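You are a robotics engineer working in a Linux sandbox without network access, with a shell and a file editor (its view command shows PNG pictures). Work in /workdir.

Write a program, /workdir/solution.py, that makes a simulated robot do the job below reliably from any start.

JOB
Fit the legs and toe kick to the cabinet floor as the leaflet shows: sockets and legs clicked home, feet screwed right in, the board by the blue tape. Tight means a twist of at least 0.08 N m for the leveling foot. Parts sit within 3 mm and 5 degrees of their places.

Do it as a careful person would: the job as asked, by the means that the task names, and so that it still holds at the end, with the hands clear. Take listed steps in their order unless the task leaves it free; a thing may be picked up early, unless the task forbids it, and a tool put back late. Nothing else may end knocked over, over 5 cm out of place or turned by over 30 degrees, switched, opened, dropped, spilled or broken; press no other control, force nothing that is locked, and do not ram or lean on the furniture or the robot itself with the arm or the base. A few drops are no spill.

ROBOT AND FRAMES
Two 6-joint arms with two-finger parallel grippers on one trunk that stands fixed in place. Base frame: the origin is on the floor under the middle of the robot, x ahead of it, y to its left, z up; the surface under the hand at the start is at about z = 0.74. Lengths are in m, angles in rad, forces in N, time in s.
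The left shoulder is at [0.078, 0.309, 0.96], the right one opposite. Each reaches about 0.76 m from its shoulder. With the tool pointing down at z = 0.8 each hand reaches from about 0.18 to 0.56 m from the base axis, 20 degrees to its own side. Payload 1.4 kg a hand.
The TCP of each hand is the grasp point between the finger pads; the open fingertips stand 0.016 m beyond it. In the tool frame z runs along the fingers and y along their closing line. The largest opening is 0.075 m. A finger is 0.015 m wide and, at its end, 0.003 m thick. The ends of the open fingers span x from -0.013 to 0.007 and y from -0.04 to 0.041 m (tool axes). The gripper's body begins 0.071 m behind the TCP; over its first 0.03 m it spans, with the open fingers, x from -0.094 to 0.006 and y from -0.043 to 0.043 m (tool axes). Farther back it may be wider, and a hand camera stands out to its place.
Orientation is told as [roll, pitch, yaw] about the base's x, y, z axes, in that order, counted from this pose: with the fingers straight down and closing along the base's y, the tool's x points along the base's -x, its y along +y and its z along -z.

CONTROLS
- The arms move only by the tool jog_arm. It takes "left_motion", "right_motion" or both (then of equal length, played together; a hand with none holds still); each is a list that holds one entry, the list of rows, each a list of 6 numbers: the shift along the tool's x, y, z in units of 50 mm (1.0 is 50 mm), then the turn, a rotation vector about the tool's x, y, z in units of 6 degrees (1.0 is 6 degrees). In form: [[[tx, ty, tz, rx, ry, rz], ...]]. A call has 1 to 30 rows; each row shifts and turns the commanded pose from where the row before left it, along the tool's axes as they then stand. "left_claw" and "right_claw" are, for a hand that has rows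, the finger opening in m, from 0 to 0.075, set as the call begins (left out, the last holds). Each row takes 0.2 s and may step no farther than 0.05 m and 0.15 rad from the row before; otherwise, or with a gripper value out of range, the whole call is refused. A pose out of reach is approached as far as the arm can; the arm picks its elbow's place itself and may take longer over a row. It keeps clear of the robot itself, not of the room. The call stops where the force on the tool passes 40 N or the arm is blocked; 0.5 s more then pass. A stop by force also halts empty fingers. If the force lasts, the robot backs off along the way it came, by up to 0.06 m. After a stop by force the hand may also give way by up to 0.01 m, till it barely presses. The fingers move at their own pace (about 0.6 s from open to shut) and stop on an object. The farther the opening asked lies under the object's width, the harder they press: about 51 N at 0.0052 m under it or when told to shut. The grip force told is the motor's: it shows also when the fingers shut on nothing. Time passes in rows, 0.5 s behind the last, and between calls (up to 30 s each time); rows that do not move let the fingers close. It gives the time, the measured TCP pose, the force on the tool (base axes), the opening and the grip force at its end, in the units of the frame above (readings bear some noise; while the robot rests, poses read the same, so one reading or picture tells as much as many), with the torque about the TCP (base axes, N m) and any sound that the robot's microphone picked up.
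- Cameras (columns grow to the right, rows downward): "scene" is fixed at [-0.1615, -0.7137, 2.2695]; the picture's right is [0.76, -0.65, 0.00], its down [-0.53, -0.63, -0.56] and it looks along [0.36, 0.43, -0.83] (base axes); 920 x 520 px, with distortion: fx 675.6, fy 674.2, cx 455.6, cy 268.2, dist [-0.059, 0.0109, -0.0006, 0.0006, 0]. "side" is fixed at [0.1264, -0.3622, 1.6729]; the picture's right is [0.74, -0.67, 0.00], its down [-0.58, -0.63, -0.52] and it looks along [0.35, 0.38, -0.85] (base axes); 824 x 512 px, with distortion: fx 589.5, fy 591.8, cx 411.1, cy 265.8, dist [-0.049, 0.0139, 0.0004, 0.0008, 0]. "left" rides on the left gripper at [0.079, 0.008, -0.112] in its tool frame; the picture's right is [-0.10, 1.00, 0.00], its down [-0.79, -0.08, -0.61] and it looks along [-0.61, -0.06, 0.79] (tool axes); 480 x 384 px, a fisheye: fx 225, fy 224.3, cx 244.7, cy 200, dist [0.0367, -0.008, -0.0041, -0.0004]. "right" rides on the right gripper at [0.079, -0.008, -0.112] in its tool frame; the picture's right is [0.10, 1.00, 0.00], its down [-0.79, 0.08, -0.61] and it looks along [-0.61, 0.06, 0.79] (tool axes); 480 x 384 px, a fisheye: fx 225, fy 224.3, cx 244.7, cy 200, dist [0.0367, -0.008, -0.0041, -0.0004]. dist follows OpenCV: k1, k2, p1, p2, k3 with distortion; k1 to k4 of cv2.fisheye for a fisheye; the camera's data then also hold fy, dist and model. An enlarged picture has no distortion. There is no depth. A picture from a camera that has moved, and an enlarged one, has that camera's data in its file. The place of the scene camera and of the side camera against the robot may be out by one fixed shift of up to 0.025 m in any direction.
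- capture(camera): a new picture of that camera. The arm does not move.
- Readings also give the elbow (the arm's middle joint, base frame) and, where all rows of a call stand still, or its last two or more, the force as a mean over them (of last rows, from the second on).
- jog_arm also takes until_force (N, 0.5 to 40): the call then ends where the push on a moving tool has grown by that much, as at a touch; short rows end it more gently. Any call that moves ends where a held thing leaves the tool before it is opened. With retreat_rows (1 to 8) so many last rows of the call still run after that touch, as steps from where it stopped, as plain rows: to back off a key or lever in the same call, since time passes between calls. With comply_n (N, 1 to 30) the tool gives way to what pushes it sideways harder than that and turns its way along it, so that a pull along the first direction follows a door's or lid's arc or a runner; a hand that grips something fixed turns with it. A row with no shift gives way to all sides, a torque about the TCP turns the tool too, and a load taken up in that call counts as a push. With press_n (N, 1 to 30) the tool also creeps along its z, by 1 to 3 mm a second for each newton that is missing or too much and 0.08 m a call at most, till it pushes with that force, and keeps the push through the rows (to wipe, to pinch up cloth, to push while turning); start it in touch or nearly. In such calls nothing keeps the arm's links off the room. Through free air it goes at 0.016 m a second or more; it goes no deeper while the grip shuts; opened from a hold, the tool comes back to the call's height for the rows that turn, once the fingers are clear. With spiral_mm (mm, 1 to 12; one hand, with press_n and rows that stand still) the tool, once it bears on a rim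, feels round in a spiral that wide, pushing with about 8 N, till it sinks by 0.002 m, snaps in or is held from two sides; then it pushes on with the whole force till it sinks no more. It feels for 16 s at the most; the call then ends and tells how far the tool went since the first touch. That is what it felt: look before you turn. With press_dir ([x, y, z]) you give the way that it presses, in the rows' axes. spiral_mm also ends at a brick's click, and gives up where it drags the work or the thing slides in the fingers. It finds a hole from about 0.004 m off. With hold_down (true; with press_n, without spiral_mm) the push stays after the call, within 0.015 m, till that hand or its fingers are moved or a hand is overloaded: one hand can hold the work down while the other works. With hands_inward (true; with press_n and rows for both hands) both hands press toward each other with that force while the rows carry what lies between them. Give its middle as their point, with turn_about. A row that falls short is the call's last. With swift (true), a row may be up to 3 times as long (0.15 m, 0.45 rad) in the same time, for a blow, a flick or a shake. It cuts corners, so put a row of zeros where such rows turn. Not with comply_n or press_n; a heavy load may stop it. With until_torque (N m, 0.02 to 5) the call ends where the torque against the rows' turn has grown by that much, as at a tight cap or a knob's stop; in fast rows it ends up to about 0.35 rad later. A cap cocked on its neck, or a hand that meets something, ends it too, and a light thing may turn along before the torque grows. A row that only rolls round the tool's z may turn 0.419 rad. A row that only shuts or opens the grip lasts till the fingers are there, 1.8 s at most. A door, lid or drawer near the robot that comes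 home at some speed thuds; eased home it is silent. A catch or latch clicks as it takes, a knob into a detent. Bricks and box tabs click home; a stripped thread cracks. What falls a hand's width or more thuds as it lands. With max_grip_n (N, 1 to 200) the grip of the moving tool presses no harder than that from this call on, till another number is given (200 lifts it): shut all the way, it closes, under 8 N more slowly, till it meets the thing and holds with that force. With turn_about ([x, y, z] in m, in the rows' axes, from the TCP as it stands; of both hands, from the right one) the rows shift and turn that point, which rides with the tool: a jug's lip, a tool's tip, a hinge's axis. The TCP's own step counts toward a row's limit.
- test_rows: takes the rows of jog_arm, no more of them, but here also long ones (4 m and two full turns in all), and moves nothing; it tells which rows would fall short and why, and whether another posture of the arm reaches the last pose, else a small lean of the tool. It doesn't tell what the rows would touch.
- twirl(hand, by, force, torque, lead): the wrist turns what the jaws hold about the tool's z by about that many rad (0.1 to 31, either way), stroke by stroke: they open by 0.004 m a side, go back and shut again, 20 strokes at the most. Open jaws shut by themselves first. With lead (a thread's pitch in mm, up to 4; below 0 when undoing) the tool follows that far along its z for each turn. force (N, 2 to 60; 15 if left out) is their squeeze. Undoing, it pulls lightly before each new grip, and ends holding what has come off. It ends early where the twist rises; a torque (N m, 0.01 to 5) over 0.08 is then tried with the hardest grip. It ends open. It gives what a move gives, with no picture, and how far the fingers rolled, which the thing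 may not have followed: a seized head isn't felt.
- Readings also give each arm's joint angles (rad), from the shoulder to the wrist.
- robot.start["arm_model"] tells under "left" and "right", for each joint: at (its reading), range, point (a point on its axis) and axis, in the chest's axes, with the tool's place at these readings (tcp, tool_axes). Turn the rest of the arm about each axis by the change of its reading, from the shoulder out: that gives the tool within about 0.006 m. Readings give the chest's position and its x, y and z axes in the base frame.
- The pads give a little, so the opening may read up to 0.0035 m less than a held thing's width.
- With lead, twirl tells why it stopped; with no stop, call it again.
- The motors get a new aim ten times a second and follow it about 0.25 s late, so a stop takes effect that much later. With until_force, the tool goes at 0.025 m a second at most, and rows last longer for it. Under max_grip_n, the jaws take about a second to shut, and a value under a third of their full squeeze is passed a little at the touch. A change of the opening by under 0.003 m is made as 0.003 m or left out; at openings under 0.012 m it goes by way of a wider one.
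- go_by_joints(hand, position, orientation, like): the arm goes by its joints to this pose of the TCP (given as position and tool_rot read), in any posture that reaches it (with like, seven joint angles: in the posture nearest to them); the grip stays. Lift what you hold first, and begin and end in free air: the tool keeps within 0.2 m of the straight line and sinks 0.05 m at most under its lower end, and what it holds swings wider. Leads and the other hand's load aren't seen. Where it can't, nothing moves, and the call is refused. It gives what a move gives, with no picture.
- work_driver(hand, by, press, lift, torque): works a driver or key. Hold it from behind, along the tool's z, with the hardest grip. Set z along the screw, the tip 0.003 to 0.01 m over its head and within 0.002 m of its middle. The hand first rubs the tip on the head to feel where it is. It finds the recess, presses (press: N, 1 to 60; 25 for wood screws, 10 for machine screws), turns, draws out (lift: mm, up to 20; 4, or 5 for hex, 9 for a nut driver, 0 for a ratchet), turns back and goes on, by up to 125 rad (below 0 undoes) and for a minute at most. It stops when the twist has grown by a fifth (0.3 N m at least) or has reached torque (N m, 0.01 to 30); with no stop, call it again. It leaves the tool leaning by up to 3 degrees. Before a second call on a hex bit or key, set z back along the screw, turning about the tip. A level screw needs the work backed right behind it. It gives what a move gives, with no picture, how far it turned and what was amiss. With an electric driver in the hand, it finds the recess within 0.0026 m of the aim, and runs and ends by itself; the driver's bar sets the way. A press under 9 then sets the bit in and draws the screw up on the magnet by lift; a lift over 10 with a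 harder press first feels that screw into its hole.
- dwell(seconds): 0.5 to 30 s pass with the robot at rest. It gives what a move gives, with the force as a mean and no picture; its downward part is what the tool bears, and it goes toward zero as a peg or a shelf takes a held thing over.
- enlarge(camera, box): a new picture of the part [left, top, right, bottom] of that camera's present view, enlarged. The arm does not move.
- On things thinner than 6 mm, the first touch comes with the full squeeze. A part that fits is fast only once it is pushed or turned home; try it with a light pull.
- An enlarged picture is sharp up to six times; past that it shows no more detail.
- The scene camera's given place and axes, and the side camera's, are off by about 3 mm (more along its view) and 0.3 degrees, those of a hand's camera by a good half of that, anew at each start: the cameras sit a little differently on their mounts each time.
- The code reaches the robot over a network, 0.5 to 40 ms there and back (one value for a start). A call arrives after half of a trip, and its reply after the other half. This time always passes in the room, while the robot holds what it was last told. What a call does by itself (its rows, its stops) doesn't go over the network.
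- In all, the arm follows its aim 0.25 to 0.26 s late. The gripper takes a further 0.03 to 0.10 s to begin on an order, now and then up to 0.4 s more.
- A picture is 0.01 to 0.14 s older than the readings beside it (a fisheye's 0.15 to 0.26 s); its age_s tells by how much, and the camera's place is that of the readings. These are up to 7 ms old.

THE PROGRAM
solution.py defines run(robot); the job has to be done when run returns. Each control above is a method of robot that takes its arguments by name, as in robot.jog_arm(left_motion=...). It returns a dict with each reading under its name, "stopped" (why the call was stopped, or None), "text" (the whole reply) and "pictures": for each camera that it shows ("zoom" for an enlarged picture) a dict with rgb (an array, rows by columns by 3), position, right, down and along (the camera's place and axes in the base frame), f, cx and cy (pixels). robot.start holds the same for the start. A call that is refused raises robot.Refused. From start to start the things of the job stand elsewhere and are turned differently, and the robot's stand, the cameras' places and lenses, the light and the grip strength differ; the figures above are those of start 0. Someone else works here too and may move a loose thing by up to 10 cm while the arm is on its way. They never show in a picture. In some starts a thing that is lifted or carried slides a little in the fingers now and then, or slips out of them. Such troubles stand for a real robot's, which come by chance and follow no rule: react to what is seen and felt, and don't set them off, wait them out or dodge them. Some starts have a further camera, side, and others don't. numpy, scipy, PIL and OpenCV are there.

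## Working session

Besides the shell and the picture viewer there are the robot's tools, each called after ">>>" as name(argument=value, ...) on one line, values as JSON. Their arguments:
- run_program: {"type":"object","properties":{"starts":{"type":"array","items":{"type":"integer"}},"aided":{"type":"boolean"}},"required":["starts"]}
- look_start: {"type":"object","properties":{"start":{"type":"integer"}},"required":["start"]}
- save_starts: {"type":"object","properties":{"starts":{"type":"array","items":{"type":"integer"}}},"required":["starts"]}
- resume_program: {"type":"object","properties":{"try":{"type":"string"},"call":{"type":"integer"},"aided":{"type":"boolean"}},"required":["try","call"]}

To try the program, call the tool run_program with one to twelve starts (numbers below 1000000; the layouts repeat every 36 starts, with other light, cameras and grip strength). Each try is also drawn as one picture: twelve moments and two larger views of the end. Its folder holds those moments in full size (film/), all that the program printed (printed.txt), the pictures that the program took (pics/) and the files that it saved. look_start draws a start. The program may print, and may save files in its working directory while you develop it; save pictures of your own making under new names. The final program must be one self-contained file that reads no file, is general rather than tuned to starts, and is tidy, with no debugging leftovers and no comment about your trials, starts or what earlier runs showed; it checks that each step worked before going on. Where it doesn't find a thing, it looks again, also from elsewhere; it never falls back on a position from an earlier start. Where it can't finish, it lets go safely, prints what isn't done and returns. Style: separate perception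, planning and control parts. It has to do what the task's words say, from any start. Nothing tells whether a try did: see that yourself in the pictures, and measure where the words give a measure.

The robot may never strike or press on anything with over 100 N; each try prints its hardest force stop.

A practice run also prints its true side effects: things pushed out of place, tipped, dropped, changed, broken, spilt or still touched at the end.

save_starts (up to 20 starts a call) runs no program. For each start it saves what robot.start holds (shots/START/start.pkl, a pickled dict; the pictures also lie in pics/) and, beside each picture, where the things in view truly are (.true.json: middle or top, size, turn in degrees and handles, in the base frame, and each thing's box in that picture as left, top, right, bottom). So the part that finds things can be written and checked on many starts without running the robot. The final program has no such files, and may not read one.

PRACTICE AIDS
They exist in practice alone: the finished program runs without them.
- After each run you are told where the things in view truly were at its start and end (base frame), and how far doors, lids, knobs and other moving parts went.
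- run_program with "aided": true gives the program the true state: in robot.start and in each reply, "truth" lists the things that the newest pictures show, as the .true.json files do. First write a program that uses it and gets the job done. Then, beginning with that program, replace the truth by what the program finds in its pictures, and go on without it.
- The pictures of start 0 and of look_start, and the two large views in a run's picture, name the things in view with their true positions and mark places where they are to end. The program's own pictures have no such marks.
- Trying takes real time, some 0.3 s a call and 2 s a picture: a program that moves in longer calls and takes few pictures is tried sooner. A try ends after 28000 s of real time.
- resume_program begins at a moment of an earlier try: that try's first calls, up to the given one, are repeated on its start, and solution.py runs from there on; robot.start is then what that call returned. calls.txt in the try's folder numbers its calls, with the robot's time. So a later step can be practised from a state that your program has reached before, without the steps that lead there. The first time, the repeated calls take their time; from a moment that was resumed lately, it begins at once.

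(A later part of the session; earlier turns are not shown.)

```bash
cd /workdir; cat src/b_see.py
```

```text
# ======================================================================================
# Perception
# ======================================================================================


def picture_pose(picture):
    """The pose of a picture's camera, as the robot reads it."""
    pose = shift(*picture["position"])
    pose[:3, :3] = Rotation.from_matrix(np.c_[picture["right"], picture["down"], picture["along"]]).as_matrix()
    return pose


class View:
    """A picture from a hand camera; mount is the camera's pose in the tool frame."""

    def __init__(self, picture, linkage, mount, opening):
        self.linkage, self.mount = linkage, mount
        self.joints = linkage.backward(picture_pose(picture) @ inverse(mount))
        self.rgb = np.asarray(picture["rgb"], np.float32)
        self.log = np.log(self.rgb + 10)
        self.focal = np.array([picture["f"], picture.get("fy") or picture["f"]])
        self.centre = np.array([picture["cx"], picture["cy"]])
        self.fisheye = picture["dist"] if picture.get("model") == "fisheye" else None
        self.size = np.array(self.rgb.shape[1::-1])
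        self.update_pose()
        self.open = self._open_pixels(opening)

    def update_pose(self):
        self.pose = self.linkage.camera_pose(self.joints, self.mount)
        self.eye = place_of(self.pose)

    def _bent(self, angle):
        return angle * np.polyval([*self.fisheye[::-1], 1.0], angle ** 2)

    def pixels_of(self, local):
        if self.fisheye is None:
            return self.centre + self.focal * local[..., :2] / np.maximum(local[..., 2:], 1e-3)
        off_axis = np.hypot(local[..., 0], local[..., 1]) + 1e-12
        angle = np.minimum(np.arctan2(off_axis, local[..., 2]), 1.5)
        return self.centre + self.focal * local[..., :2] * (self._bent(angle) / off_axis)[..., None]

    def project(self, points):
        return self.pixels_of((points - self.eye) @ self.pose[:3, :3])

    def on_plane(self, pixels, height):
        """Where the rays of these pixels meet a level plane."""
        flat = (np.asarray(pixels, float) - self.centre) / self.focal
        if self.fisheye is not None:
            angles = np.linspace(0, 1.5, 150)
            flat = unit(flat) * np.tan(np.interp(np.linalg.norm(flat, axis=-1, keepdims=True), self._bent(angles), angles))
        rays = np.concatenate([flat, np.ones_like(flat[..., :1])], -1) @ self.pose[:3, :3].T
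        return self.eye + rays * (height - self.eye[2]) / np.minimum(rays[..., 2:], -1e-3)

    def scale(self, point):
        """Pixels per metre at a point."""
        return self.focal[0] / np.linalg.norm(point - self.eye)

    def fill(self, mask, pixels, value):
        hull = cv2.convexHull(np.clip(pixels, -4000, 4000).round().astype(np.int32))
        cv2.fillConvexPoly(mask, hull, value)

    def _open_pixels(self, opening):
        """Mask of the pixels that show neither the robot's hand nor the rim of the lens."""
        mask = np.zeros(self.rgb.shape[:2], np.uint8)
        mask[3:-3, 3:-3] = 1
        if self.fisheye is not None:
            mask &= cv2.circle(np.zeros_like(mask), tuple(int(c) for c in self.centre), int(1.1 * self.focal[0]), 1, -1)
        bodies = [HAND_BODY.corners()]
        for side, outline in itertools.product((-1, 1), (FINGER[:4], FINGER[2:6], FINGER[4:])):
            x, z, thickness = outline.T
            bodies.append(np.vstack([np.c_[x, side * (opening / 2 + out), z] for out in (0 * x, thickness)]))
        for corners in bodies:
            padded = (corners[:, None] + 2.5 * MM * np.vstack([np.eye(3), -np.eye(3)])).reshape(-1, 3)
            spans = (corners[:, None] + corners[None]).reshape(-1, 3) / 2
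            self.fill(mask, self.pixels_of(apply(inverse(self.mount), np.vstack([padded, spans]))), 0)
        return mask.astype(np.float32)

    def shows(self, points, others=(), tint=None):
        """Which points are in the picture, not hidden by the hand or the others, and not seen against that tint."""
        seen = sample(self.open, self.project(points)) > 0.5
        rays = points - self.eye
        for thing in others:
            if np.linalg.norm(np.cross(unit(rays), thing.middle - self.eye), axis=1).min(initial=1) < 1.1 * thing.shape.radius:
                entry = thing.shape.entry(apply(inverse(thing.pose), self.eye), rays @ thing.pose[:3, :3], -1 * MM)
                seen &= entry > (9.0 if np.array_equal(thing.shape.tint, tint) else 0.985)
        return seen

    def cover(self, mask, thing, value):
        for solid in thing.shape.solids:
            self.fill(mask, self.project(apply(thing.pose, solid.corners())), value)


def sample(image, pixels):
    """Image values at an array of pixel places; zero outside the image."""
    grid = pixels.reshape(-1, pixels.shape[-2] if pixels.ndim > 1 else 1, 2).astype(np.float32)
    if grid.size == 0:
        return np.zeros(pixels.shape[:-1] + image.shape[2:])
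    return cv2.remap(image, grid, None, cv2.INTER_LINEAR).reshape(pixels.shape[:-1] + image.shape[2:])


class Outline:
    """The edges of a shape that a view should show, and how they move in it when the shape moves."""

    def __init__(self, view, shape, pose, others=()):
        eye = apply(inverse(pose), view.eye)
        edges = np.vstack([shape.edges] + [self._flanks(solid, eye, shape.spacing) for solid in shape.solids if solid.round])
        rays = edges[:, :3] - eye
        seen = np.ones(len(edges), bool) if shape.flat else shape.entry(eye, rays, 0.3 * MM) > 1
        seen &= np.linalg.norm(np.cross(edges[:, 3:], unit(rays)), axis=1) > 0.2
        self.expected = np.count_nonzero(seen)
        seen &= view.shows(apply(pose, edges[:, :3]), others, shape.tint)
        edges, rays = edges[seen], rays[seen]
        across = np.cross(edges[:, 3:], UP) if shape.flat else unit(np.cross(edges[:, 3:], rays))
        if shape.flat:
            self.border = np.ones(len(edges), bool)
        else:
            ahead, behind = (np.isfinite(shape.entry(eye, rays + side * 1.2 * MM * across)) for side in (1, -1))
            self.border = ahead != behind
            across[ahead & ~behind] *= -1
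        self.view, self.shape = view, shape
        self.points, self.tangents, self.across = edges[:, :3], edges[:, 3:], across
        self.move_to(pose)

    @staticmethod
    def _flanks(solid, eye, spacing):
        """The two lines along which the sight grazes a cylinder."""
        radius, (bottom, top) = solid.half[0] / MM, (solid.middle[2] + np.array([-1, 1]) * solid.half[2]) / MM
        spread = np.arccos(min(1.0, solid.half[0] / (np.hypot(*eye[:2]) + 1e-9)))
        feet = [radius * np.array([np.cos(a), np.sin(a)]) for a in np.arctan2(eye[1], eye[0]) + np.array([-spread, spread])]
        return np.vstack([line((*foot, bottom), (*foot, top), spacing) for foot in feet])[:None if spread > 0.2 else 0]

    def move_to(self, pose):
        """Project the edges anew; flow tells how their pixels follow a twist about the shape's middle."""
        points, rotation = apply(pose, self.points), pose[:3, :3]
        self.pixels = self.view.project(points)
        slope = np.stack([self.view.project(points + 1e-5 * axis) - self.pixels for axis in np.eye(3)], -1) / 1e-5
        tangents = unit(np.einsum("nij,nj->ni", slope, self.tangents @ rotation.T))
        self.normals = tangents[:, ::-1] * [1, -1]
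        self.normals *= np.sign(np.einsum("ni,nij,nj->n", self.normals, slope, self.across @ rotation.T))[:, None]
        levers = points - apply(pose, self.shape.middle)
        self.flow = np.concatenate([slope, np.cross(levers[:, None], slope)], -1)
        self.normal_flow = np.einsum("ni,nij->nj", self.normals, self.flow)


@dataclass
class Sighting:
    pose: np.ndarray
    covariance: np.ndarray
    match: float  # share of the edges in view, or of the border alone, that the picture bears out
    detail: float  # that share of all those edges
    in_view: float  # share of the edges that nothing hides

    def good(self, match=0.55, in_view=0.25):
        return self.match >= match and self.in_view >= in_view


def doubt(millimetres, degrees, frame=np.eye(4)):
    """Covariance of a twist from its standard deviations along and about a frame's axes."""
    axes = np.kron(np.eye(2), frame[:3, :3])
    sizes = np.r_[np.broadcast_to(millimetres, 3) * MM, np.broadcast_to(degrees, 3) * DEG]
    return axes @ np.diag(sizes ** 2) @ axes.T


def search(view, shape, pose, covariance, others=(), rounds=7, count=500):
    """Coarse pose: draw poses round the guess and close in on those whose border has the most contrast."""
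    outline = Outline(view, shape, pose, others)
    if np.count_nonzero(outline.border) < 10:
        return pose, 0.0
    random = np.random.default_rng(0)
    tinted = view.log @ shape.tint
    scale = view.scale(apply(pose, shape.middle))
    information, spread, total, best = inverse(covariance), 2.0 * covariance, np.zeros(6), 0.0
    for _ in range(rounds):
        used = np.flatnonzero(outline.border)
        used = used[::1 + len(used) // 160]
        twists = random.standard_normal((count, 6)) @ np.linalg.cholesky(spread).T
        twists[0] = 0
        reach = np.clip(0.7 * np.sqrt(np.mean((twists @ outline.normal_flow[used].T) ** 2)), 1.5, max(2.0, 1.6 * shape.spacing * MM * scale * (3 if shape.flat else 1)))
        image = cv2.blur(tinted, (2 * int(0.7 * reach) + 1,) * 2)
        pixels = outline.pixels[used] + (twists @ outline.flow[used].reshape(-1, 6).T).reshape(count, -1, 2)
        inner, outer = pixels - reach * outline.normals[used], pixels + reach * outline.normals[used]
        contrast = np.tanh(1.3 * (sample(image, inner) - sample(image, outer)))
        scores = (contrast * sample(view.open, inner) * sample(view.open, outer)).mean(1)
        order = np.argsort(0.004 * np.einsum("ni,ij,nj->n", twists + total, information, twists + total) - scores)
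        elite = twists[order[:count // 16]]
        step, best = elite[:len(elite) // 3].mean(0), scores[order[0]]
        spread = 1.3 * (elite - step).T @ (elite - step) / len(elite) + 0.04 * spread
        pose, total = moved(pose, step, apply(pose, shape.middle)), total + step
        outline.move_to(pose)
    return pose, float(best)


def find_edges(view, outline, reach):
    """Offset along each normal to the best edge within reach, and how clear that edge is."""
    steps = np.arange(-reach - 3, reach + 3.01, 0.5)
    colours = sample(view.rgb, outline.pixels[:, None] + steps[:, None] * outline.normals[:, None]) + 10
    light = colours ** 1.6
    slope = np.linalg.norm(gaussian_filter1d(light, 1.6, axis=1, order=1), axis=2)
    change = gaussian_filter1d(np.log(colours), 1.6, axis=1, order=1) * 5
    contrast = np.where(outline.border[:, None], -change @ outline.shape.tint, 1.2 * np.linalg.norm(change, axis=2))
    peaks = np.zeros(slope.shape, bool)
    peaks[:, 1:-1] = (slope[:, 1:-1] >= slope[:, :-2]) & (slope[:, 1:-1] > slope[:, 2:])
    merit = peaks * (np.abs(steps) <= reach) * np.clip(contrast, 0, 0.8) * (1 - 0.5 * (steps / reach) ** 2)
    rows, best = np.arange(len(merit)), np.clip(merit.argmax(1), 1, len(steps) - 2)
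    before, at, after = (slope[rows, best + k] for k in (-1, 0, 1))
    offsets = steps[best] + 0.25 * np.clip((before - after) / np.minimum(before - 2 * at + after, -1e-6), -1, 1)
    return offsets, np.clip((merit[rows, best] - 0.08) / 0.2, 0, 1)


def refine(view, shape, pose, guess, covariance, others=()):
    """Exact pose: fit the shape's edges to those of the picture, starting near them."""
    information = inverse(covariance)
    grain = max(0.6, 0.35 * MM * view.scale(apply(pose, shape.middle)))
    centred = shift(*shape.middle)
    for width in (4.0, 2.5, 1.6, 1.0, 1.0):
        outline = Outline(view, shape, pose, others)
        if np.count_nonzero(outline.border) < 10:
            return Sighting(guess, covariance, 0.0, 0.0, 0.0)
        offsets, clear = find_edges(view, outline, round(2 * width * grain) + 1)
        flow, strayed, twist = outline.normal_flow, twist_between(guess @ centred, pose @ centred), np.zeros(6)
        for _ in range(4):
            misses = offsets - flow @ twist
            weights = clear * np.where(outline.border, 1, 0.6) / (1 + (misses / (width * grain)) ** 2) ** 2 / grain ** 2
            normal = flow.T @ (flow * weights[:, None]) + information
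            twist = np.linalg.solve(normal, flow.T @ (weights * offsets) - information @ strayed)
        pose = moved(pose, twist, apply(pose, shape.middle))
    hits = (np.abs(offsets - flow @ twist) < 1.6 * grain) & (clear > 0.4)
    return Sighting(pose, inverse(normal), max(hits[outline.border].mean(), hits.mean()), hits.mean(), len(hits) / outline.expected)


def locate(view, shape, guess, covariance, others=()):
    """Where a thing is that should be near the guess."""
    starts = [search(view, shape, guess, covariance, others)[0], guess]
    sightings = [refine(view, shape, starts[0], guess, covariance, others)]
    if sightings[0].match < 0.85:
        starts[0] = search(view, shape, guess, 2 * covariance, others, rounds=9, count=1200)[0]
        sightings += [refine(view, shape, start, guess, covariance, others) for start in starts]
    return max(sightings, key=lambda sighting: (sighting.match + sighting.detail) * min(sighting.in_view, 0.5) ** 0.3)


def carried(lever):
    """The matrix that takes a twist about one point to the same twist about a point that lies the lever away."""
    matrix = np.eye(6)
    matrix[:3, 3:] = np.cross(np.eye(3), lever).T
    return matrix


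def pivot_doubt(lever, millimetres, degrees):
    """Covariance of a thing's twist when it may shift, and turn about a pivot from which it lies the lever away."""
    return carried(lever) @ doubt(millimetres, degrees) @ carried(lever).T


def camera_doubt(view, point, millimetres, degrees):
    """Covariance of a thing's seeming twist about a point, when the camera's own pose is in doubt."""
    return pivot_doubt(point - view.eye, millimetres, degrees)


def from_above(view, image, xs, ys, height):
    """The image laid out on a level grid, and the mask of the cells that the view shows."""
    pixels = view.project(np.stack(np.broadcast_arrays(xs[None], ys[:, None], height), -1))
    return sample(image, pixels), sample(view.open, pixels)


def guess_panel(view, count=4):
    """The likeliest poses of a bright oblong with a blue strip on it."""
    cell = 6 * MM
    xs, ys = np.arange(-0.05, 0.95, cell), np.arange(-0.6, 0.8, cell)
    log, shown = from_above(view, view.log, xs, ys, PANEL_Z)
    bright, blue = log[..., 2], log[..., 2] - log[..., 0]
    bright = np.tanh(3 * (bright - np.percentile(bright[shown > 0], 95) + 0.4)) * shown
    blue = np.tanh(3 * np.maximum(blue - np.median(blue[bright > 0.5]) - 0.2, 0)) * shown
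    grid = np.stack(np.meshgrid(*[np.arange(-48, 49) * cell] * 2, [0.0]), -1)[:, :, 0]
    found = []
    for yaw in np.arange(0, 360, 4) * DEG:
        x, y, _ = np.moveaxis(apply(turn("z", -yaw), grid), -1, 0) / MM
        outside = np.maximum(np.abs(x) - 205, np.abs(y) - 135)
        strip = (np.abs(x) < 100) & (np.abs(y - 86) < 16)
        inner, outer = (outside < 0) & (outside > -36), (outside > 0) & (outside < 36)
        score = (cv2.filter2D(bright.astype(np.float32), -1, (inner / inner.sum() - outer / outer.sum()).astype(np.float32))
                 + cv2.filter2D(blue.astype(np.float32), -1, (strip / strip.sum()).astype(np.float32)))
        row, column = np.unravel_index(score.argmax(), score.shape)
        found.append((score.max(), shift(xs[column], ys[row], PANEL_Z) @ turn("z", yaw)))
    return [pose for _, pose in sorted(found, key=lambda item: -item[0])[:3 * count:3]]


def blobs(view, shape, middle, span, known):
    """Places within span of the middle where something of a shape's colour stands out, the clearest first."""
    cell, height = 4 * MM, TABLE_Z + 22 * MM
    xs, ys = (np.arange(centre - span, centre + span, cell) for centre in middle[:2])
    unknown = np.ones(view.open.shape, np.uint8)
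    for thing in known:
        view.cover(unknown, thing, 0)
    tinted, shown = from_above(view, view.log @ shape.tint, xs, ys, height)
    weight = shown * from_above(view, cv2.erode(unknown, np.ones((5, 5))).astype(np.float32), xs, ys, height)[0]

    def mean(size):
        return cv2.GaussianBlur(tinted * weight, (0, 0), size / cell) / (cv2.GaussianBlur(weight, (0, 0), size / cell) + 0.05)

    response = (mean(13 * MM) - mean(45 * MM)) * cv2.GaussianBlur(weight, (0, 0), 8 * MM / cell)
    rows, columns = np.nonzero((response > 0.2) & (response == cv2.dilate(response, np.ones((9, 9)))))
    order = np.argsort(-response[rows, columns])
    return [np.array([xs[column], ys[row], height]) for row, column in zip(rows[order], columns[order])]


def identify(view, shapes, spot, support, others):
    """Which of the shapes rests near the spot, and how; None if none of them does."""
    found = []
    for shape in shapes:
        for tilt in shape.tilts:
            count = 1 if shape.round and abs(np.sin(tilt)) < 0.1 else 8
            unsure = camera_doubt(view, spot, 3, 0.6) + doubt((12, 12, 1), (1.5, 1.5, 18))
            guesses = [shape.resting(spot, support, tilt, k * (1 if shape is LEG else 2) * np.pi / count) for k in range(count)]
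            trials = [(*search(view, shape, guess, unsure, others, count=300 + 600 // count), guess) for guess in guesses]
            for pose, score, guess in sorted(trials, key=lambda trial: -trial[1])[:2]:
                if score > 0.35:
                    guess = moved(guess, twist_between(guess, pose) * [1, 1, 0, 0, 0, 1])
                    sighting = refine(view, shape, pose, guess, camera_doubt(view, spot, 3, 0.6) + doubt((6, 6, 1), (2, 2, 10)), others)
                    if sighting.good(0.55, 0.55) and has_colour(view, shape, sighting.pose, others):
                        likely = 0.15 * (tilt == 0) - 0.1 * (tilt > 3)
                        found.append((sighting.match + 0.5 * sighting.detail + likely, Thing(shape, sighting.pose, shape is not LEG)))
    return max(found, key=lambda item: item[0])[1] if found else None


def has_colour(view, shape, pose, others):
    """Whether the inside of a shape's outline has that shape's colour."""
    outline = Outline(view, shape, pose, others)
    pixels, across = outline.pixels[outline.border], outline.normals[outline.border] * 2 * MM * view.scale(place_of(pose))
    inner, outer = sample(view.log, pixels - across), sample(view.log, pixels + across)
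    darker = np.median((outer - inner).mean(1))
    return np.median((inner - outer) @ shape.tint) > 0.35 and (shape is not FOOT or darker < 0.65)


def tell_ends(view, leg, others):
    """Settle which way round a leg is, if the view shows whether one of its ends is open."""
    upper = apply(inverse(leg.pose), view.eye)[2] > 40 * MM
    end = (leg.pose if upper else leg.pose @ LEG_FLIPPED) @ shift(0, 0, 80 * MM)
    bore = apply(end, np.vstack([circle(radius, 0, 12)[:, :3] for radius in (3, 6, 8.5)]))
    rim = apply(end, circle(13.3, 0, 24)[:, :3])
    if unit(view.eye - place_of(end)) @ end[:3, 2] > 0.25 and view.shows(np.vstack([bore, rim]), others).mean() > 0.9:
        grey = view.log.mean(2)
        depth = np.median(sample(grey, view.project(rim))) - np.percentile(sample(grey, view.project(bore)), 30)
        if depth > 0.3 or abs(depth) < 0.12:
            leg.pose = leg.pose if upper == (depth > 0.3) else leg.pose @ LEG_FLIPPED
            leg.ends_known = True


def find_channel(view, home, others):
    """The pose of a fitted clip that may be turned any way from its home; None if its channel is hidden."""
    others, trials = [*others, Thing(CLIP_RING, home)], []
    for guess in home @ turn("z", np.arange(0, 360, 20) * DEG):
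        unsure = pivot_doubt(guess[:3, :3] @ CLIP_CHANNEL.middle, 1.0, (0.3, 0.3, 8))
        pose, score = search(view, CLIP_CHANNEL, guess, unsure, others, rounds=5, count=160)
        trials.append(((score - 0.3) * np.count_nonzero(Outline(view, CLIP_CHANNEL, pose, others).border), pose, unsure))
    _, pose, unsure = max(trials, key=lambda trial: trial[0])
    sighting = refine(view, CLIP_CHANNEL, pose, pose, unsure, others)
    return home @ turn("z", yaw_of(inverse(home) @ sighting.pose)) if sighting.good(0.45, 0.3) else None


def calibrate(panel_pose, looks):
    """Fit the arms' errors and the panel's pose to (view, sighting of the panel) pairs; returns that pose."""
    linkages = list(dict.fromkeys(view.linkage for view, _ in looks))
    seen = []
    for view, sighting in looks:
        lever = carried(place_of(sighting.pose) - place_of(view.linkage.true_pose(view.joints)))
        play = lever @ view.linkage.jacobian(view.joints) * 0.15 * DEG
        weight = inverse(np.linalg.cholesky(4 * sighting.covariance + play @ play.T + doubt(0.5, 0.05)))
        seen.append((view, inverse(view.pose) @ sighting.pose, weight))

    def panel_at(values):
        return shift(values[0], values[1], 0) @ level(panel_pose, PANEL_Z) @ turn("z", values[2])

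    def misses(values):
        for linkage, errors in zip(linkages, values[3:].reshape(len(linkages), -1)):
            linkage.errors = errors * Linkage.ERROR_SIZE
        return np.concatenate([values[3:]] + [
            weight @ twist_between(panel_at(values), view.linkage.camera_pose(view.joints, view.mount) @ local)
            for view, local, weight in seen])

    start = np.concatenate([np.zeros(3)] + [linkage.errors / Linkage.ERROR_SIZE for linkage in linkages])
    best = least_squares(misses, start, loss="soft_l1", f_scale=2.0, x_scale="jac", max_nfev=25).x
    misses(best)
    for (view, sighting), (_, local, _) in zip(looks, seen):
        view.update_pose()
        sighting.pose = view.pose @ local
    return panel_at(best)


def find_rack(panel, sockets):
    """The pose of the strip in which the sockets stand: along the line that most of them are on, beside the panel."""
    spots = [apply(inverse(panel.pose), thing.middle)[:2] for thing in sockets if lean_of(thing.pose) < 0.1]
    best = 0, None
    for first, second in itertools.permutations([spot for spot in spots if abs(spot[0]) < 0.3], 2):
        along = unit(second - first)
        votes = sum(abs((spot - first) @ [along[1], -along[0]]) < 4 * MM for spot in spots)
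        if along[1] > np.cos(9 * DEG) and votes > best[0]:
            middle = first + along * (25 * MM - first[1])
            best = votes, level(panel.pose @ shift(*middle) @ turn("z", -np.arcsin(along[0])), TABLE_Z)
    return best[1]
```

```bash
cd /workdir; cat dev_head.py dev_main.py dev_1.py dev_r.py dev_x.py; cat lg.sh dv.sh mk.sh ed.py w0.py w3.py x1.py
```

```text
# ---------------------------------------------------------------- dev
import pickle,time,sys,traceback
np.set_printoptions(precision=4,suppress=True,linewidth=200)
class Spy:
    def __init__(s,robot):
        s.r=robot;s.start=robot.start;s.Refused=robot.Refused;s.n=0;s.truth=robot.start.get('truth');s.clock=robot.start.get('clock',0);s.pic=None;s.npic=0;s.last=None
    def __getattr__(s,name):
        f=getattr(s.r,name)
        def g(**k):
            r=f(**k);s.n+=1;s.clock=r.get('clock',s.clock);s.last=r
            if r.get('pictures'): s.pic=list(r['pictures'].values())[0];s.truth=r.get('truth');s.npic+=1
            return r
        return g
def packed(p):
    q=dict(p);q['rgb']=cv2.imencode('.jpg',np.asarray(p['rgb'],np.uint8),[cv2.IMWRITE_JPEG_QUALITY,97,cv2.IMWRITE_JPEG_SAMPLING_FACTOR,cv2.IMWRITE_JPEG_SAMPLING_FACTOR_444])[1];return q
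def guarded(f):
    def g(robot):
        try: f(robot)
        except Exception as e:
            tb=traceback.extract_tb(e.__traceback__);print('CRASH',repr(e),[(t.name,t.lineno) for t in tb[-4:]])
    return g

import io,functools,os
LOG=open('log.txt','w');G={}
def log(*a):
    s=G.get('spy');print('%4d %6.1f'%((s.n,s.clock) if s else (0,0)),*a,file=LOG,flush=True)
def mm(v): return '['+' '.join('%.1f'%x for x in np.ravel(v)/MM)+']'
def dg(v): return '['+' '.join('%.1f'%x for x in np.ravel(v)/DEG)+']'
def tw(a,b): t=twist_between(a,b);return mm(t[:3])+dg(t[3:])
def brief(x):
    if isinstance(x,Arm): return x.side
    if isinstance(x,Shape): return x.name
    if isinstance(x,Thing): return '%s@%s/%.0f'%(x.shape.name,mm(x.middle),lean_of(x.pose)/DEG)
    if isinstance(x,Move): return '%s %s c%.1f lean%.0f al%.0f %s'%(x.arm.side,brief(x.thing),x.cost,np.arccos(-(x.thing.pose@x.grasp)[2,2].clip(-1,1))/DEG,np.arccos(-x.grasp[2,2].clip(-1,1))/DEG,'final' if x.final else 'stage'+mm(place_of(x.goal)))
    if isinstance(x,(str,int,bool)): return str(x)
    if isinstance(x,float): return '%.4f'%x
    return ''
def trace(cls,name,after=None,before=True):
    f=getattr(cls,name)
    @functools.wraps(f)
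    def g(self,*a,**k):
        if before: log(name,*[b for b in map(brief,a) if b])
        r=f(self,*a,**k)
        if after:
            t=after(self,r,*a)
            if t: log('   ',name,'>',t)
        return r
    setattr(cls,name,g)
SHAPES={s.name:s for s in (CLIP_RING,CLIP_CHANNEL,PANEL,SOCKET,LEG,FOOT,CLIP,BOARD,LEAFLET,RACK,ROBOT_BEAM,HAND,LINK)}
class Pk(pickle.Pickler):
    def persistent_id(s,o):
        if isinstance(o,Shape): return o.name
        if isinstance(o,Spy): return 'spy'
        if isinstance(o,View) : return 'view'
class Up(pickle.Unpickler):
    def persistent_load(s,i): return G['spy'] if i=='spy' else None if i=='view' else SHAPES[i]
    def find_class(s,m,n): return globals()[n] if n in globals() and m.split('.')[0] not in('numpy','builtins') else super().find_class(m,n)
def state(job):
    return dict(world=job.world.__dict__,arms=[{**a.__dict__,'linkage':a.linkage.errors} for a in job.arms])
def flat(o):
    if isinstance(o,(Thing,Load)):
        if id(o) not in flat.seen: flat.seen[id(o)]=('OBJ',type(o).__name__,id(o),{k:flat(v) for k,v in o.__dict__.items()})
        return flat.seen[id(o)]
    if isinstance(o,Shape): return ('SHAPE',o.name)
    if isinstance(o,(Spy,View)): return None
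    if isinstance(o,dict): return ('DICT',[(flat(k),flat(v)) for k,v in o.items()])
    if isinstance(o,list): return [flat(v) for v in o]
    if isinstance(o,tuple): return ('TUP',[flat(v) for v in o])
    return o
def unflat(o,seen):
    if isinstance(o,list): return [unflat(v,seen) for v in o]
    if not isinstance(o,tuple): return o
    if o[0]=='SHAPE': return SHAPES[o[1]]
    if o[0]=='DICT': return {unflat(k,seen):unflat(v,seen) for k,v in o[1]}
    if o[0]=='TUP': return tuple(unflat(v,seen) for v in o[1])
    if o[2] not in seen: seen[o[2]]=globals()[o[1]](**{k:unflat(v,seen) for k,v in o[3].items()})
    return seen[o[2]]
STATES={};CALLS=[]
def checkpoint(job,tag=''):
    flat.seen={};STATES[G['spy'].n]=pickle.dumps(flat(state(job)));pickle.dump(STATES,open('states.pkl','wb'));log('CHECKPOINT',tag)
def restore(job,folder,n):
    st=unflat(pickle.loads(pickle.load(open(folder+'/states.pkl','rb'))[n]),{})
    job.world.__dict__.update(st['world'])
    for a,d in zip(job.arms,st['arms']):
        a.linkage.errors=d['linkage']
        for k in d:
            if k not in('robot','linkage','lens'): setattr(a,k,d[k])
_cap=Spy.__getattr__
def _spy(s,name):
    g=_cap(s,name)
    def h(**k):
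        r=g(**k)
        if name in('capture','enlarge'): s.cam=k['camera']
        elif r.get('stopped') or r.get('heard'): log('      !',str(r.get('stopped'))[15:75],'|',r.get('heard'),[r.get(h+'_force') for h in('left','right') if h+'_motion' in k] if r.get('heard') else '')
        if name=='jog_arm' and 'job' in G:
            a=[a for a in G['job'].arms if a.side+'_motion' in k][0];CALLS.append((s.n,a.side,a.aim,k,{x:y for x,y in r.items() if x.startswith(a.side) or x in('stopped','heard')},sys._getframe(3).f_code.co_name))
        return r
    return h
Spy.__getattr__=_spy
def pic(): return '#%d'%(G['spy'].npic+G.get('pic0',0))
VIEWS=[]
_locate=locate
def locate(view,shape,guess,cov,others=()):
    s=_locate(view,shape,guess,cov,others)
    if G.get('verbose'):
        log('      see',pic(),shape.name,'m%.2f d%.2f v%.2f'%(s.match,s.detail,s.in_view),tw(guess@shift(*shape.middle),s.pose@shift(*shape.middle)))
        VIEWS.append(dict(n=G['spy'].n,pic=G['spy'].npic+G.get('pic0',0),side='left' if view.linkage.sense<0 else 'right',errors=view.linkage.errors.copy(),mount=view.mount,width=[a.width for a in G['job'].arms if a.linkage is view.linkage][0],shape=shape.name,guess=guess.copy(),cov=cov,pose=s.pose.copy(),others=[(o.shape.name,o.pose.copy()) for o in others]))
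    return s
_print=print
def print(*a,**k):
    if 'file' not in k: log('PRINT',*a)
    _print(*a,**k)
def tru(job,hole,names=('leveling foot','cabinet leg','leg socket','toe kick clip')):
    T=G['spy'].truth
    if not T: return ''
    T=T['things'] if isinstance(T,dict) else T
    f=[t for t in T if t['name']=='cabinet floor']
    if f: G['tp']=f[0]
    f=G.get('tp')
    if not f: return ''
    P=shift(*f['centre'][:2],PANEL_Z)@turn('z',f['yaw']*DEG);out=[]
    for t in T:
        p=apply(inverse(P),np.array(t['centre']))/MM
        if hole is None:
            if t['name']=='toe kick board': out.append('board%s t%s y%.0f'%(mm(p*MM),t['tilt'],wrap((t['yaw']-f['yaw'])*DEG)/DEG))
        elif t['name'] in names and np.hypot(*(p[:2]-HOLES[hole]))<25:
            out.append('%s(%.0f %.0f %.0f t%s y%.0f)'%(t['name'].split()[-1],*(p[:2]-HOLES[hole]),p[2],t['tilt'],wrap((t['yaw']-f['yaw'])*DEG)/DEG))
    return ' T:'+' '.join(out)
def setup(robot):
    spy=G['spy']=Spy(robot);job=G['job']=Job(spy)
    for n in('take','set_down','rake','insert','screw','let_go','back_off','put_aside','take_board','insert_board','tighten_with_clip','straighten','lift_off'):
        if hasattr(Fitter,n): trace(Fitter,n)
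    trace(Fitter,'stroke',lambda s,r,c,hole,*a:'%.0f tw %.2f add %.2f'%(s.world.turned[hole]/DEG,c.twists[-1],c.added_twist),False)
    trace(Fitter,'foot_height',lambda s,r,arm,hole,*a:'h %.1f off%s'%(r/MM,mm(apply(inverse(s.world.home(FOOT,hole)),s.world.fitted[FOOT,hole].middle)[:2]))+tru(job,hole),False)
    trace(Crank,'miss',lambda s,r,*a:'@%.0f '%(s.angle/DEG)+mm(r[:3])+dg(r[3:]),False)
    trace(Crank,'swing',lambda s,r,*a:s.push and '@%.0f F%s T%s'%(s.angle/DEG,s.arm.force.round(0),s.arm.torque),False)
    def after_go(s,r,depth,force=0,*a):
        t='%.1f/%.0fN%s d %.1f off%s F%s T%s'%(depth/MM,force,' wig' if a else '',s.depth/MM,tw(shift(*s.depth*s.down)@s.start@shift(*s.point),s.arm.pose@shift(*s.point)),s.arm.force.round(0),s.arm.torque)
        if G.get('flex') and force>=10:
            v=s.arm.view();W=job.world;g=W.panel.pose;x=_locate(v,PANEL,g,camera_doubt(v,place_of(g),5,1.5),job.scout.in_the_way(s.arm))
            true=g@inverse(x.pose)@s.arm.linkage.true_pose(s.arm.joints);t+=' cam'+tw(s.arm.pose,true)
            G.setdefault('FLEX',[]).append((s.arm.side,s.arm.linkage.errors.copy(),s.arm.joints,true,s.arm.force,s.arm.torque,force,x.match,s.point));pickle.dump(G['FLEX'],open('flex.pkl','wb'))
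        return t
    trace(Plunge,'go',after_go,False)
    trace(Fitter,'close_in',lambda s,r,arm,th,g,*a:tw(th.pose@g,arm.pose),False)
    trace(Scout,'gauge',lambda s,r,arm,hole,*a:tw(spun_like(r,arm.load.thing.pose) if arm.load.thing.shape.round else r,arm.load.thing.pose)+' rl%.1f'%(lean_of(r,s.world.panel.pose)/DEG)+tru(job,hole),False)
    trace(Arm,'grip',lambda s,r,*a:'w %.1f'%(s.width/MM),False)
    for n in('find_missing','learn_ends','find_board','find_panel','check_panel'): trace(Scout,n,lambda s,r,*a:'',n!='learn_ends')
    f=Job.bring
    def bring(self,shape,hole,*a):
        checkpoint(self,'%s %s'%(shape.name,hole));return f(self,shape,hole,*a)
    Job.bring=bring
    trace(Scout,'clip_turn',lambda s,r,w,hole:('None' if r is None else '%.1f'%(r/DEG))+' @%.0f'%(s.world.turned[hole]/DEG)+tru(job,hole,('toe kick clip','leveling foot')),False)
    trace(Scout,'post_watcher',lambda s,r,arm,p,*a:mm(apply(inverse(s.world.panel.pose),place_of(r.pose@r.mount))),False)
    trace(Scout,'gauge_board',lambda s,r,arm,w:tw(np.eye(4),inverse(r)@arm.load.thing.pose)+' F'+str(arm.force.round(0))+tru(job,None),False)
    f3=Job.fit_board
    def fit_board(self,*a): checkpoint(job,'board');return f3(self,*a)
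    Job.fit_board=fit_board
    f2=Fitter.screw
    def screw(self,*a): checkpoint(job,'screw');return f2(self,*a)
    Fitter.screw=screw
    return job
def finish(job):
    checkpoint(job,'end');pickle.dump(VIEWS,open('views.pkl','wb'));pickle.dump(CALLS,open('calls.pkl','wb'))
    _print('t %.0f n %d fitted %d'%(G['spy'].clock,G['spy'].n,len(job.world.fitted)))
@guarded
def run(robot):
    job=setup(robot)
    try:
        job.prepare(0)
        for t in job.world.loose: log(brief(t),t.ends_known)
        G['verbose']=1;G['flex']=True
        job.TRIES=4
        job.work()
    finally: finish(job)
@guarded
def run(robot):
    job=setup(robot)
    key=round(robot.start['clock'],1)
    folder,n=min(RESUME,key=lambda r:abs(r[2]-key))[:2]
    restore(job,'/workdir/runs/'+folder,n);G['spy'].n+=n;G['pic0']=len(robot.start.get('pictures') or {})
    for a in job.arms: a.note(robot.start)
    try:
        G['verbose']=1;G['flex']=FLEX
        job.TRIES=3
        STEP(job)
    finally: finish(job)
RESUME=[('027_start5',513,687.8)]
FLEX=False
def STEP(job): job.work()
#!/bin/bash
# lg.sh run from to [see]
f=$(ls -d /workdir/runs/$1*|head -1)/log.txt
if [ -z "$4" ]; then awk -v a=$2 -v b=$3 '$1>=a && $1<=b' $f | grep -v -e " see " -e "CHECKP" -e back_off; else awk -v a=$2 -v b=$3 '$1>=a && $1<=b' $f; fi | sed -E 's/^ *([0-9]+) +[0-9.]+ +/\1 /; s/the force on the tool changed.*\| None/force/; s/^([0-9]+) ! .*(force)/\1 !\2/; s/ +/ /g; s/F\[ /F[/' | sed -E "s/socket\(/s(/g; s/leg\(/l(/g; s/foot\(/f(/g; s/clip\(/c(/g; s/cabinet floor/panel/; s/height_of_load/hgt/" | cut -c1-150
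#!/bin/bash
cd /workdir; ./mk.sh; cat sol.py dev_head.py dev_main.py $1 > solution.py; python -c "import solution"
#!/bin/bash
cd /workdir; cat src/[a-g]_*.py > sol.py
import re
def sub(p,a,b,n=1):
    p='/workdir/src/'+p if '.' in p and not p.startswith('dev') else '/workdir/'+p
    s=open(p).read();assert s.count(a)>=1,('missing',a[:60]);assert n==0 or s.count(a)==n,('count',s.count(a),a[:60]);open(p,'w').write(s.replace(a,b))
def method(p,name,new):
    """replace a def (method or function) by new text"""
    p='/workdir/src/'+p;L=open(p).read().split('\n')
    idx=[i for i,l in enumerate(L) if re.match(r'\s*def %s\('%name,l)];assert len(idx)==1,(name,idx)
    i=idx[0];ind=len(L[i])-len(L[i].lstrip());j=i+1
    while j<len(L) and (not L[j].strip() or len(L[j])-len(L[j].lstrip())>ind): j+=1
    while not L[j-1].strip(): j-=1
    while L[i-1].strip().startswith('@'): i-=1
    if not new.strip(): j+=1
    L[i:j]=new.strip('\n').split('\n') if new.strip() else [];open(p,'w').write('\n'.join(L))
from u2 import *
import os
SHAPES={s.name:s for s in (CLIP_RING,CLIP_CHANNEL,PANEL,SOCKET,LEG,FOOT,CLIP,BOARD,LEAFLET,RACK,ROBOT_BEAM,HAND,LINK)}
def rundir(r): return glob.glob('/workdir/runs/%s*'%r)[0]
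def pics(r): return sorted([f for f in glob.glob(rundir(r)+'/pics/*.png') if not os.path.basename(f).startswith('000_')],key=lambda f:int(os.path.basename(f).split('_')[0]))
def views(r): return pickle.load(open(rundir(r)+'/views.pkl','rb'))
def remake(r,d):
    L=Linkage(d['side']);L.errors=d['errors'];v=View(loadpic(pics(r)[d['pic']-1]),L,d['mount'],d['width'])
    return v,SHAPES[d['shape']],[Thing(SHAPES[n],p) for n,p in d['others']]
def show(r,ks,n=3,name='a',size=400):
    V=views(r);ims=[]
    for k in ks:
        ds=[d for d in V if d['pic']==k]
        if ds:
            X=[(remake(r,d),d) for d in ds];v=X[0][0][0];im=draw(v,[(x[1],d['pose'],x[2]) for x,d in X],size/v.size[1])
        else: im=cv2.imread(pics(r)[k-1]);im=cv2.resize(im,None,fx=size/im.shape[0],fy=size/im.shape[0],interpolation=cv2.INTER_AREA)
        cv2.putText(im,str(k),(5,20),0,.7,(0,0,255),2);ims.append(im)
    sheet(ims,n,name)
if __name__=='__main__':
    import sys;show(sys.argv[1],eval(sys.argv[2]),*map(eval,sys.argv[3:4]),size=int(sys.argv[4]) if len(sys.argv)>4 else 400)
from w0 import *
import importlib.util,sys
os.chdir('/tmp');sys.path.insert(0,'/workdir')
src=open('/workdir/sol.py').read()+open('/workdir/dev_head.py').read()+open('/workdir/dev_main.py').read()
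D={'__name__':'dev'};import types;M=types.ModuleType('dev');sys.modules['dev']=M;exec(src,M.__dict__);globals().update({k:v for k,v in M.__dict__.items() if not k.startswith('__') and k!='print'});os.chdir('/workdir')
def load(r,n):
    st=unflat(pickle.loads(pickle.load(open(rundir(r)+'/states.pkl','rb'))[n]),{})
    W=World();W.__dict__.update(st['world']);arms=[]
    for d in st['arms']:
        a=Arm.__new__(Arm);a.__dict__.update(d);a.linkage=Linkage(a.side);a.linkage.errors=d['linkage'];arms.append(a)
    return W,arms,Planner(W,arms)
from w5 import *
import sys
C=calls(sys.argv[1])
for c in C:
    if int(sys.argv[2])<=c['n']<=int(sys.argv[3]):
        L=c['L'];P=lambda q:place_of(L.forward(q))*1e3;s=c['side'];r=c['rep']
        print(c['n'],c['fn'][:6],len(c['k'][s+'_motion'][0]),'Q',P(c['q']).round(1),'lag',(P(c['a1'])-P(c['q'])).round(1),(rotation_vector(L.forward(c['a1'])@inverse(L.forward(c['q'])))/DEG).round(1),'F',np.round(r.get(s+'_mean force') or r[s+'_force']),'T',r[s+'_wrist_torque'],'w%.1f'%(r[s+'_width']*1e3),'S' if r['stopped'] else '')
print(c['q'])
```

```bash
cd /workdir; for s in 0 4 5 25 3 23; do echo == $s; grep -n -e PRINT runs/029_start$s/log.txt | cut -c1-120; tail -1 runs/029_start$s/log.txt; done; ls runs/029_start0
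```

```text
== 0
337: 403  509.5 PRINT Setback: the leg would not go into its place.
809: 874 1185.7 PRINT Setback: the hand has strayed from the foot.
1231:1275 1809.0 PRINT Setback: the board sits awry in the hand.
1239:1287 1846.8 PRINT Setback: the board slipped out of the hand.
1253:1302 1872.8 PRINT Setback: the board slipped out of the hand.
1268:1320 1903.8 PRINT Setback: the board slipped out of the hand.
1320 1903.8 CHECKPOINT end
== 4
337: 470  617.5 PRINT Setback: the leg did not go right home.
962:1050 1445.3 PRINT Setback: the foot sits awry in the hand.
1296 1802.1 CHECKPOINT end
== 5
212: 318  415.4 PRINT Setback: the leg is not where the hand can take it.
262: 380  513.8 PRINT Setback: something is in the fingers' way to the leg.
367: 525  703.8 PRINT Setback: the cabinet floor is not where it was.
1014:1112 1533.7 PRINT Setback: the foot did not go right home.
1026:1154 1572.2 PRINT Setback: a foot is not where it was.
1035:1167 1598.2 PRINT Setback: a foot is not where it was.
1044:1179 1621.8 PRINT Setback: a foot is not where it was.
1179 1621.8 CHECKPOINT end
== 25
450: 553  771.1 PRINT Setback: the foot does not follow its thread.
984:1061 1500.2 PRINT Setback: the foot is not where the hand can take it.
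992:1070 1519.1 PRINT Setback: the foot is not where the hand can take it.
1001:1081 1541.9 PRINT Setback: something is in the fingers' way to the foot.
1010:1091 1567.8 PRINT Setback: the foot is not where the hand can take it.
1091 1567.8 CHECKPOINT end
== 3
178: 270  360.0 PRINT Setback: the left arm did not get through (stopped in row 9 (left hand): the held thing left the t
217: 317  414.9 PRINT Setback: a leg is not where it was.
359: 492  681.6 PRINT Setback: something is in the fingers' way to the leg.
1353 1878.6 CHECKPOINT end
== 23
284: 386  523.2 PRINT Setback: something is in the fingers' way to the leg.
292: 397  550.5 PRINT Setback: the leg is not where the hand can take it.
346: 458  657.6 PRINT Setback: something is in the fingers' way to the leg.
358: 478  700.2 PRINT Setback: a leg is out of reach.
364: 484  712.0 PRINT Setback: a leg is out of reach.
370: 490  720.8 PRINT Setback: a leg is out of reach.
 490  720.8 CHECKPOINT end
calls.pkl
calls.txt
film
film.png
flex.pkl
log.txt
pics
printed.txt
solution.py
states.pkl
views.pkl
```

```bash
cd /workdir; ./lg.sh 029_start0 335 420
```

```text
335 gauge > [2.2 -1.3 35.9][-0.6 -0.7 0.0] rl0.7 T:c(-1 12 20 t0 y3) s(1 -0 9 t0 y24) l(1 -0 71 t3 y-43)
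338 gauge > [2.7 -2.2 30.2][-0.3 -0.9 0.0] rl0.7 T:c(-1 12 20 t0 y3) s(1 -0 9 t0 y24) l(2 1 65 t3 y-43)
341 gauge > [2.2 -1.8 38.5][0.6 0.7 -0.0] rl0.7 T:c(-1 12 20 t0 y3) s(1 -0 9 t0 y24) l(2 1 65 t3 y-43)
344 gauge > [-3.7 -0.5 31.5][1.3 10.2 -0.2] rl0.8 T:c(-1 12 20 t0 y3) s(1 -0 9 t0 y24) l(1 -0 57 t2 y-43)
347 gauge > [-9.6 2.2 16.2][2.2 5.4 -0.0] rl0.1 T:c(-1 12 20 t0 y2) s(1 -0 9 t0 y24) l(-0 -5 57 t8 y-42)
348 !force 
350 gauge > [-10.2 2.1 17.5][1.3 4.1 -0.0] rl0.3 T:c(-1 11 21 t2 y2) s(1 -0 9 t2 y24) l(-0 -7 59 t10 y-42)
353 gauge > [2.2 2.5 30.2][4.1 -1.9 0.1] rl0.5 T:c(-1 11 21 t1 y2) s(1 -0 9 t1 y24) l(1 -0 72 t14 y-42)
356 gauge > [-0.2 1.9 29.0][1.3 -0.5 0.0] rl0.5 T:c(-1 11 21 t1 y2) s(1 -0 9 t1 y24) l(-1 -2 71 t13 y-42)
357 go > 12.0/0N d 5.1 off[2.1 -1.1 0.0][-0.4 -0.5 0.1] F[-6. 3. 13.] T[0.27 0.2 0.01]
358 go > 5.1/5N wig d 3.2 off[0.8 -1.6 0.0][-0.6 0.0 0.0] F[-4. 3. 8.] T[ 0.06 -0.13 0. ]
359 go > 3.2/5N d 2.7 off[1.1 -1.1 0.0][-0.6 -0.1 0.0] F[-2. 1. 7.] T[ 0. -0.1 0.02]
360 go > 13.0/0N d 5.2 off[1.0 -1.5 0.0][-0.6 -0.4 0.2] F[-7. 4. 13.] T[0.23 0.22 0.03]
361 go > -5.0/0N d -3.0 off[1.2 -1.5 0.0][-0.5 -0.1 0.2] F[0. -0. -2.] T[ 0.01 -0.04 0.01]
363 gauge > [-0.0 0.8 30.1][0.5 -1.7 0.0] rl0.7 T:c(0 12 21 t2 y2) s(1 1 9 t2 y23) l(-0 -1 73 t13 y-42)
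366 gauge > [-0.5 1.8 35.9][-0.0 -0.0 0.0] rl0.7 T:c(0 12 21 t2 y2) s(1 1 9 t2 y23) l(-1 -0 78 t12 y-42)
369 gauge > [0.6 1.0 29.1][0.0 0.0 -0.0] rl0.8 T:c(0 12 21 t2 y2) s(1 1 9 t2 y23) l(-0 1 72 t12 y-42)
370 go > 12.2/0N d 5.6 off[0.7 -0.6 -0.0][-0.1 -0.4 0.1] F[-7. 4. 12.] T[0.3 0.18 0.08]
371 go > 5.6/5N wig d 3.7 off[1.0 -1.0 -0.0][-0.1 -0.5 -0.1] F[-3. 2. 11.] T[ 0.12 -0.06 0.04]
372 go > 3.7/5N d 3.4 off[1.3 -0.8 -0.0][-0.1 -0.5 -0.1] F[-4. 2. 9.] T[ 0.11 -0.05 0.08]
373 go > 13.2/0N d 5.5 off[2.4 -1.6 -0.0][-0.4 -0.8 0.1] F[-7. 4. 13.] T[0.3 0.23 0.03]
374 go > -4.8/0N d -1.0 off[1.1 -1.2 -0.0][-0.0 -0.4 0.1] F[0. -0. -2.] T[ 0.01 -0.08 0.01]
376 gauge > [1.2 0.2 28.4][0.2 -0.3 0.0] rl0.8 T:c(0 12 21 t2 y1) s(1 1 10 t2 y22) l(-0 1 71 t10 y-42)
379 gauge > [-0.7 1.9 34.8][0.3 -0.4 0.0] rl1.0 T:c(0 12 21 t2 y1) s(1 1 10 t2 y22) l(-1 -1 78 t10 y-42)
382 gauge > [1.0 0.4 31.6][0.2 -0.4 0.0] rl1.0 T:c(0 12 21 t2 y1) s(1 1 10 t2 y22) l(-0 -0 75 t10 y-42)
383 go > 14.6/0N d 8.6 off[0.8 -0.9 -0.0][-0.2 -0.3 0.1] F[-6. 4. 14.] T[0.27 0.24 0.11]
384 go > 8.6/5N wig d 7.2 off[0.1 -2.0 0.0][-0.4 0.1 -0.2] F[-5. 3. 11.] T[ 0. -0.03 0.08]
385 go > 7.2/5N d 6.8 off[0.1 -2.1 0.0][-0.4 0.1 -0.2] F[-4. 3. 8.] T[-0.03 -0.02 0.07]
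386 go > 15.6/0N d 8.8 off[0.8 -2.4 0.0][-0.5 -0.2 -0.1] F[-9. 6. 14.] T[0.21 0.24 0.05]
387 go > -2.4/0N d 2.3 off[0.1 -1.8 0.0][-0.3 0.2 -0.1] F[-0. -0. -2.] T[-0.01 -0.03 0.01]
389 gauge > [-0.2 -0.4 28.0][-0.3 0.4 -0.0] rl0.7 T:c(1 12 21 t3 y0) s(1 1 10 t3 y21) l(1 -0 71 t9 y-42)
392 gauge > [-1.1 1.3 35.7][-0.0 0.7 -0.0] rl0.4 T:c(1 12 21 t3 y0) s(1 1 10 t3 y21) l(-0 -1 78 t9 y-42)
395 gauge > [1.4 0.2 30.2][-0.2 0.1 0.0] rl0.5 T:c(1 12 21 t3 y0) s(1 1 10 t3 y21) l(1 1 73 t9 y-42)
398 gauge > [0.1 0.8 29.8][-0.3 0.0 0.0] rl0.6 T:c(1 12 21 t3 y0) s(1 1 10 t3 y21) l(-0 -0 73 t9 y-42)
399 go > 12.8/0N d 7.2 off[0.5 0.6 -0.0][-0.0 -0.2 -0.0] F[-6. 4. 12.] T[0.17 0.22 0.02]
400 go > 7.2/5N wig d 6.7 off[0.0 2.3 -0.0][0.3 -0.1 0.0] F[-4. 2. 9.] T[ 0.07 -0.01 0.02]
401 go > 6.7/5N d 6.5 off[0.1 2.2 -0.0][0.4 0.0 0.0] F[-5. 3. 8.] T[-0.02 0. 0.04]
402 go > 13.8/0N d 8.2 off[0.6 2.0 -0.0][0.3 -0.3 0.1] F[-8. 5. 12.] T[0.21 0.27 0.01]
403 go > -4.2/0N d -0.6 off[1.4 1.0 -0.0][0.2 -0.3 0.1] F[1. -1. -2.] T[-0.03 0.02 0.01]
403 PRINT Setback: the leg would not go into its place.
408 check_panel
410 put_aside left
410 set_down left
417 !force 
417 let_go left 0.0520
```

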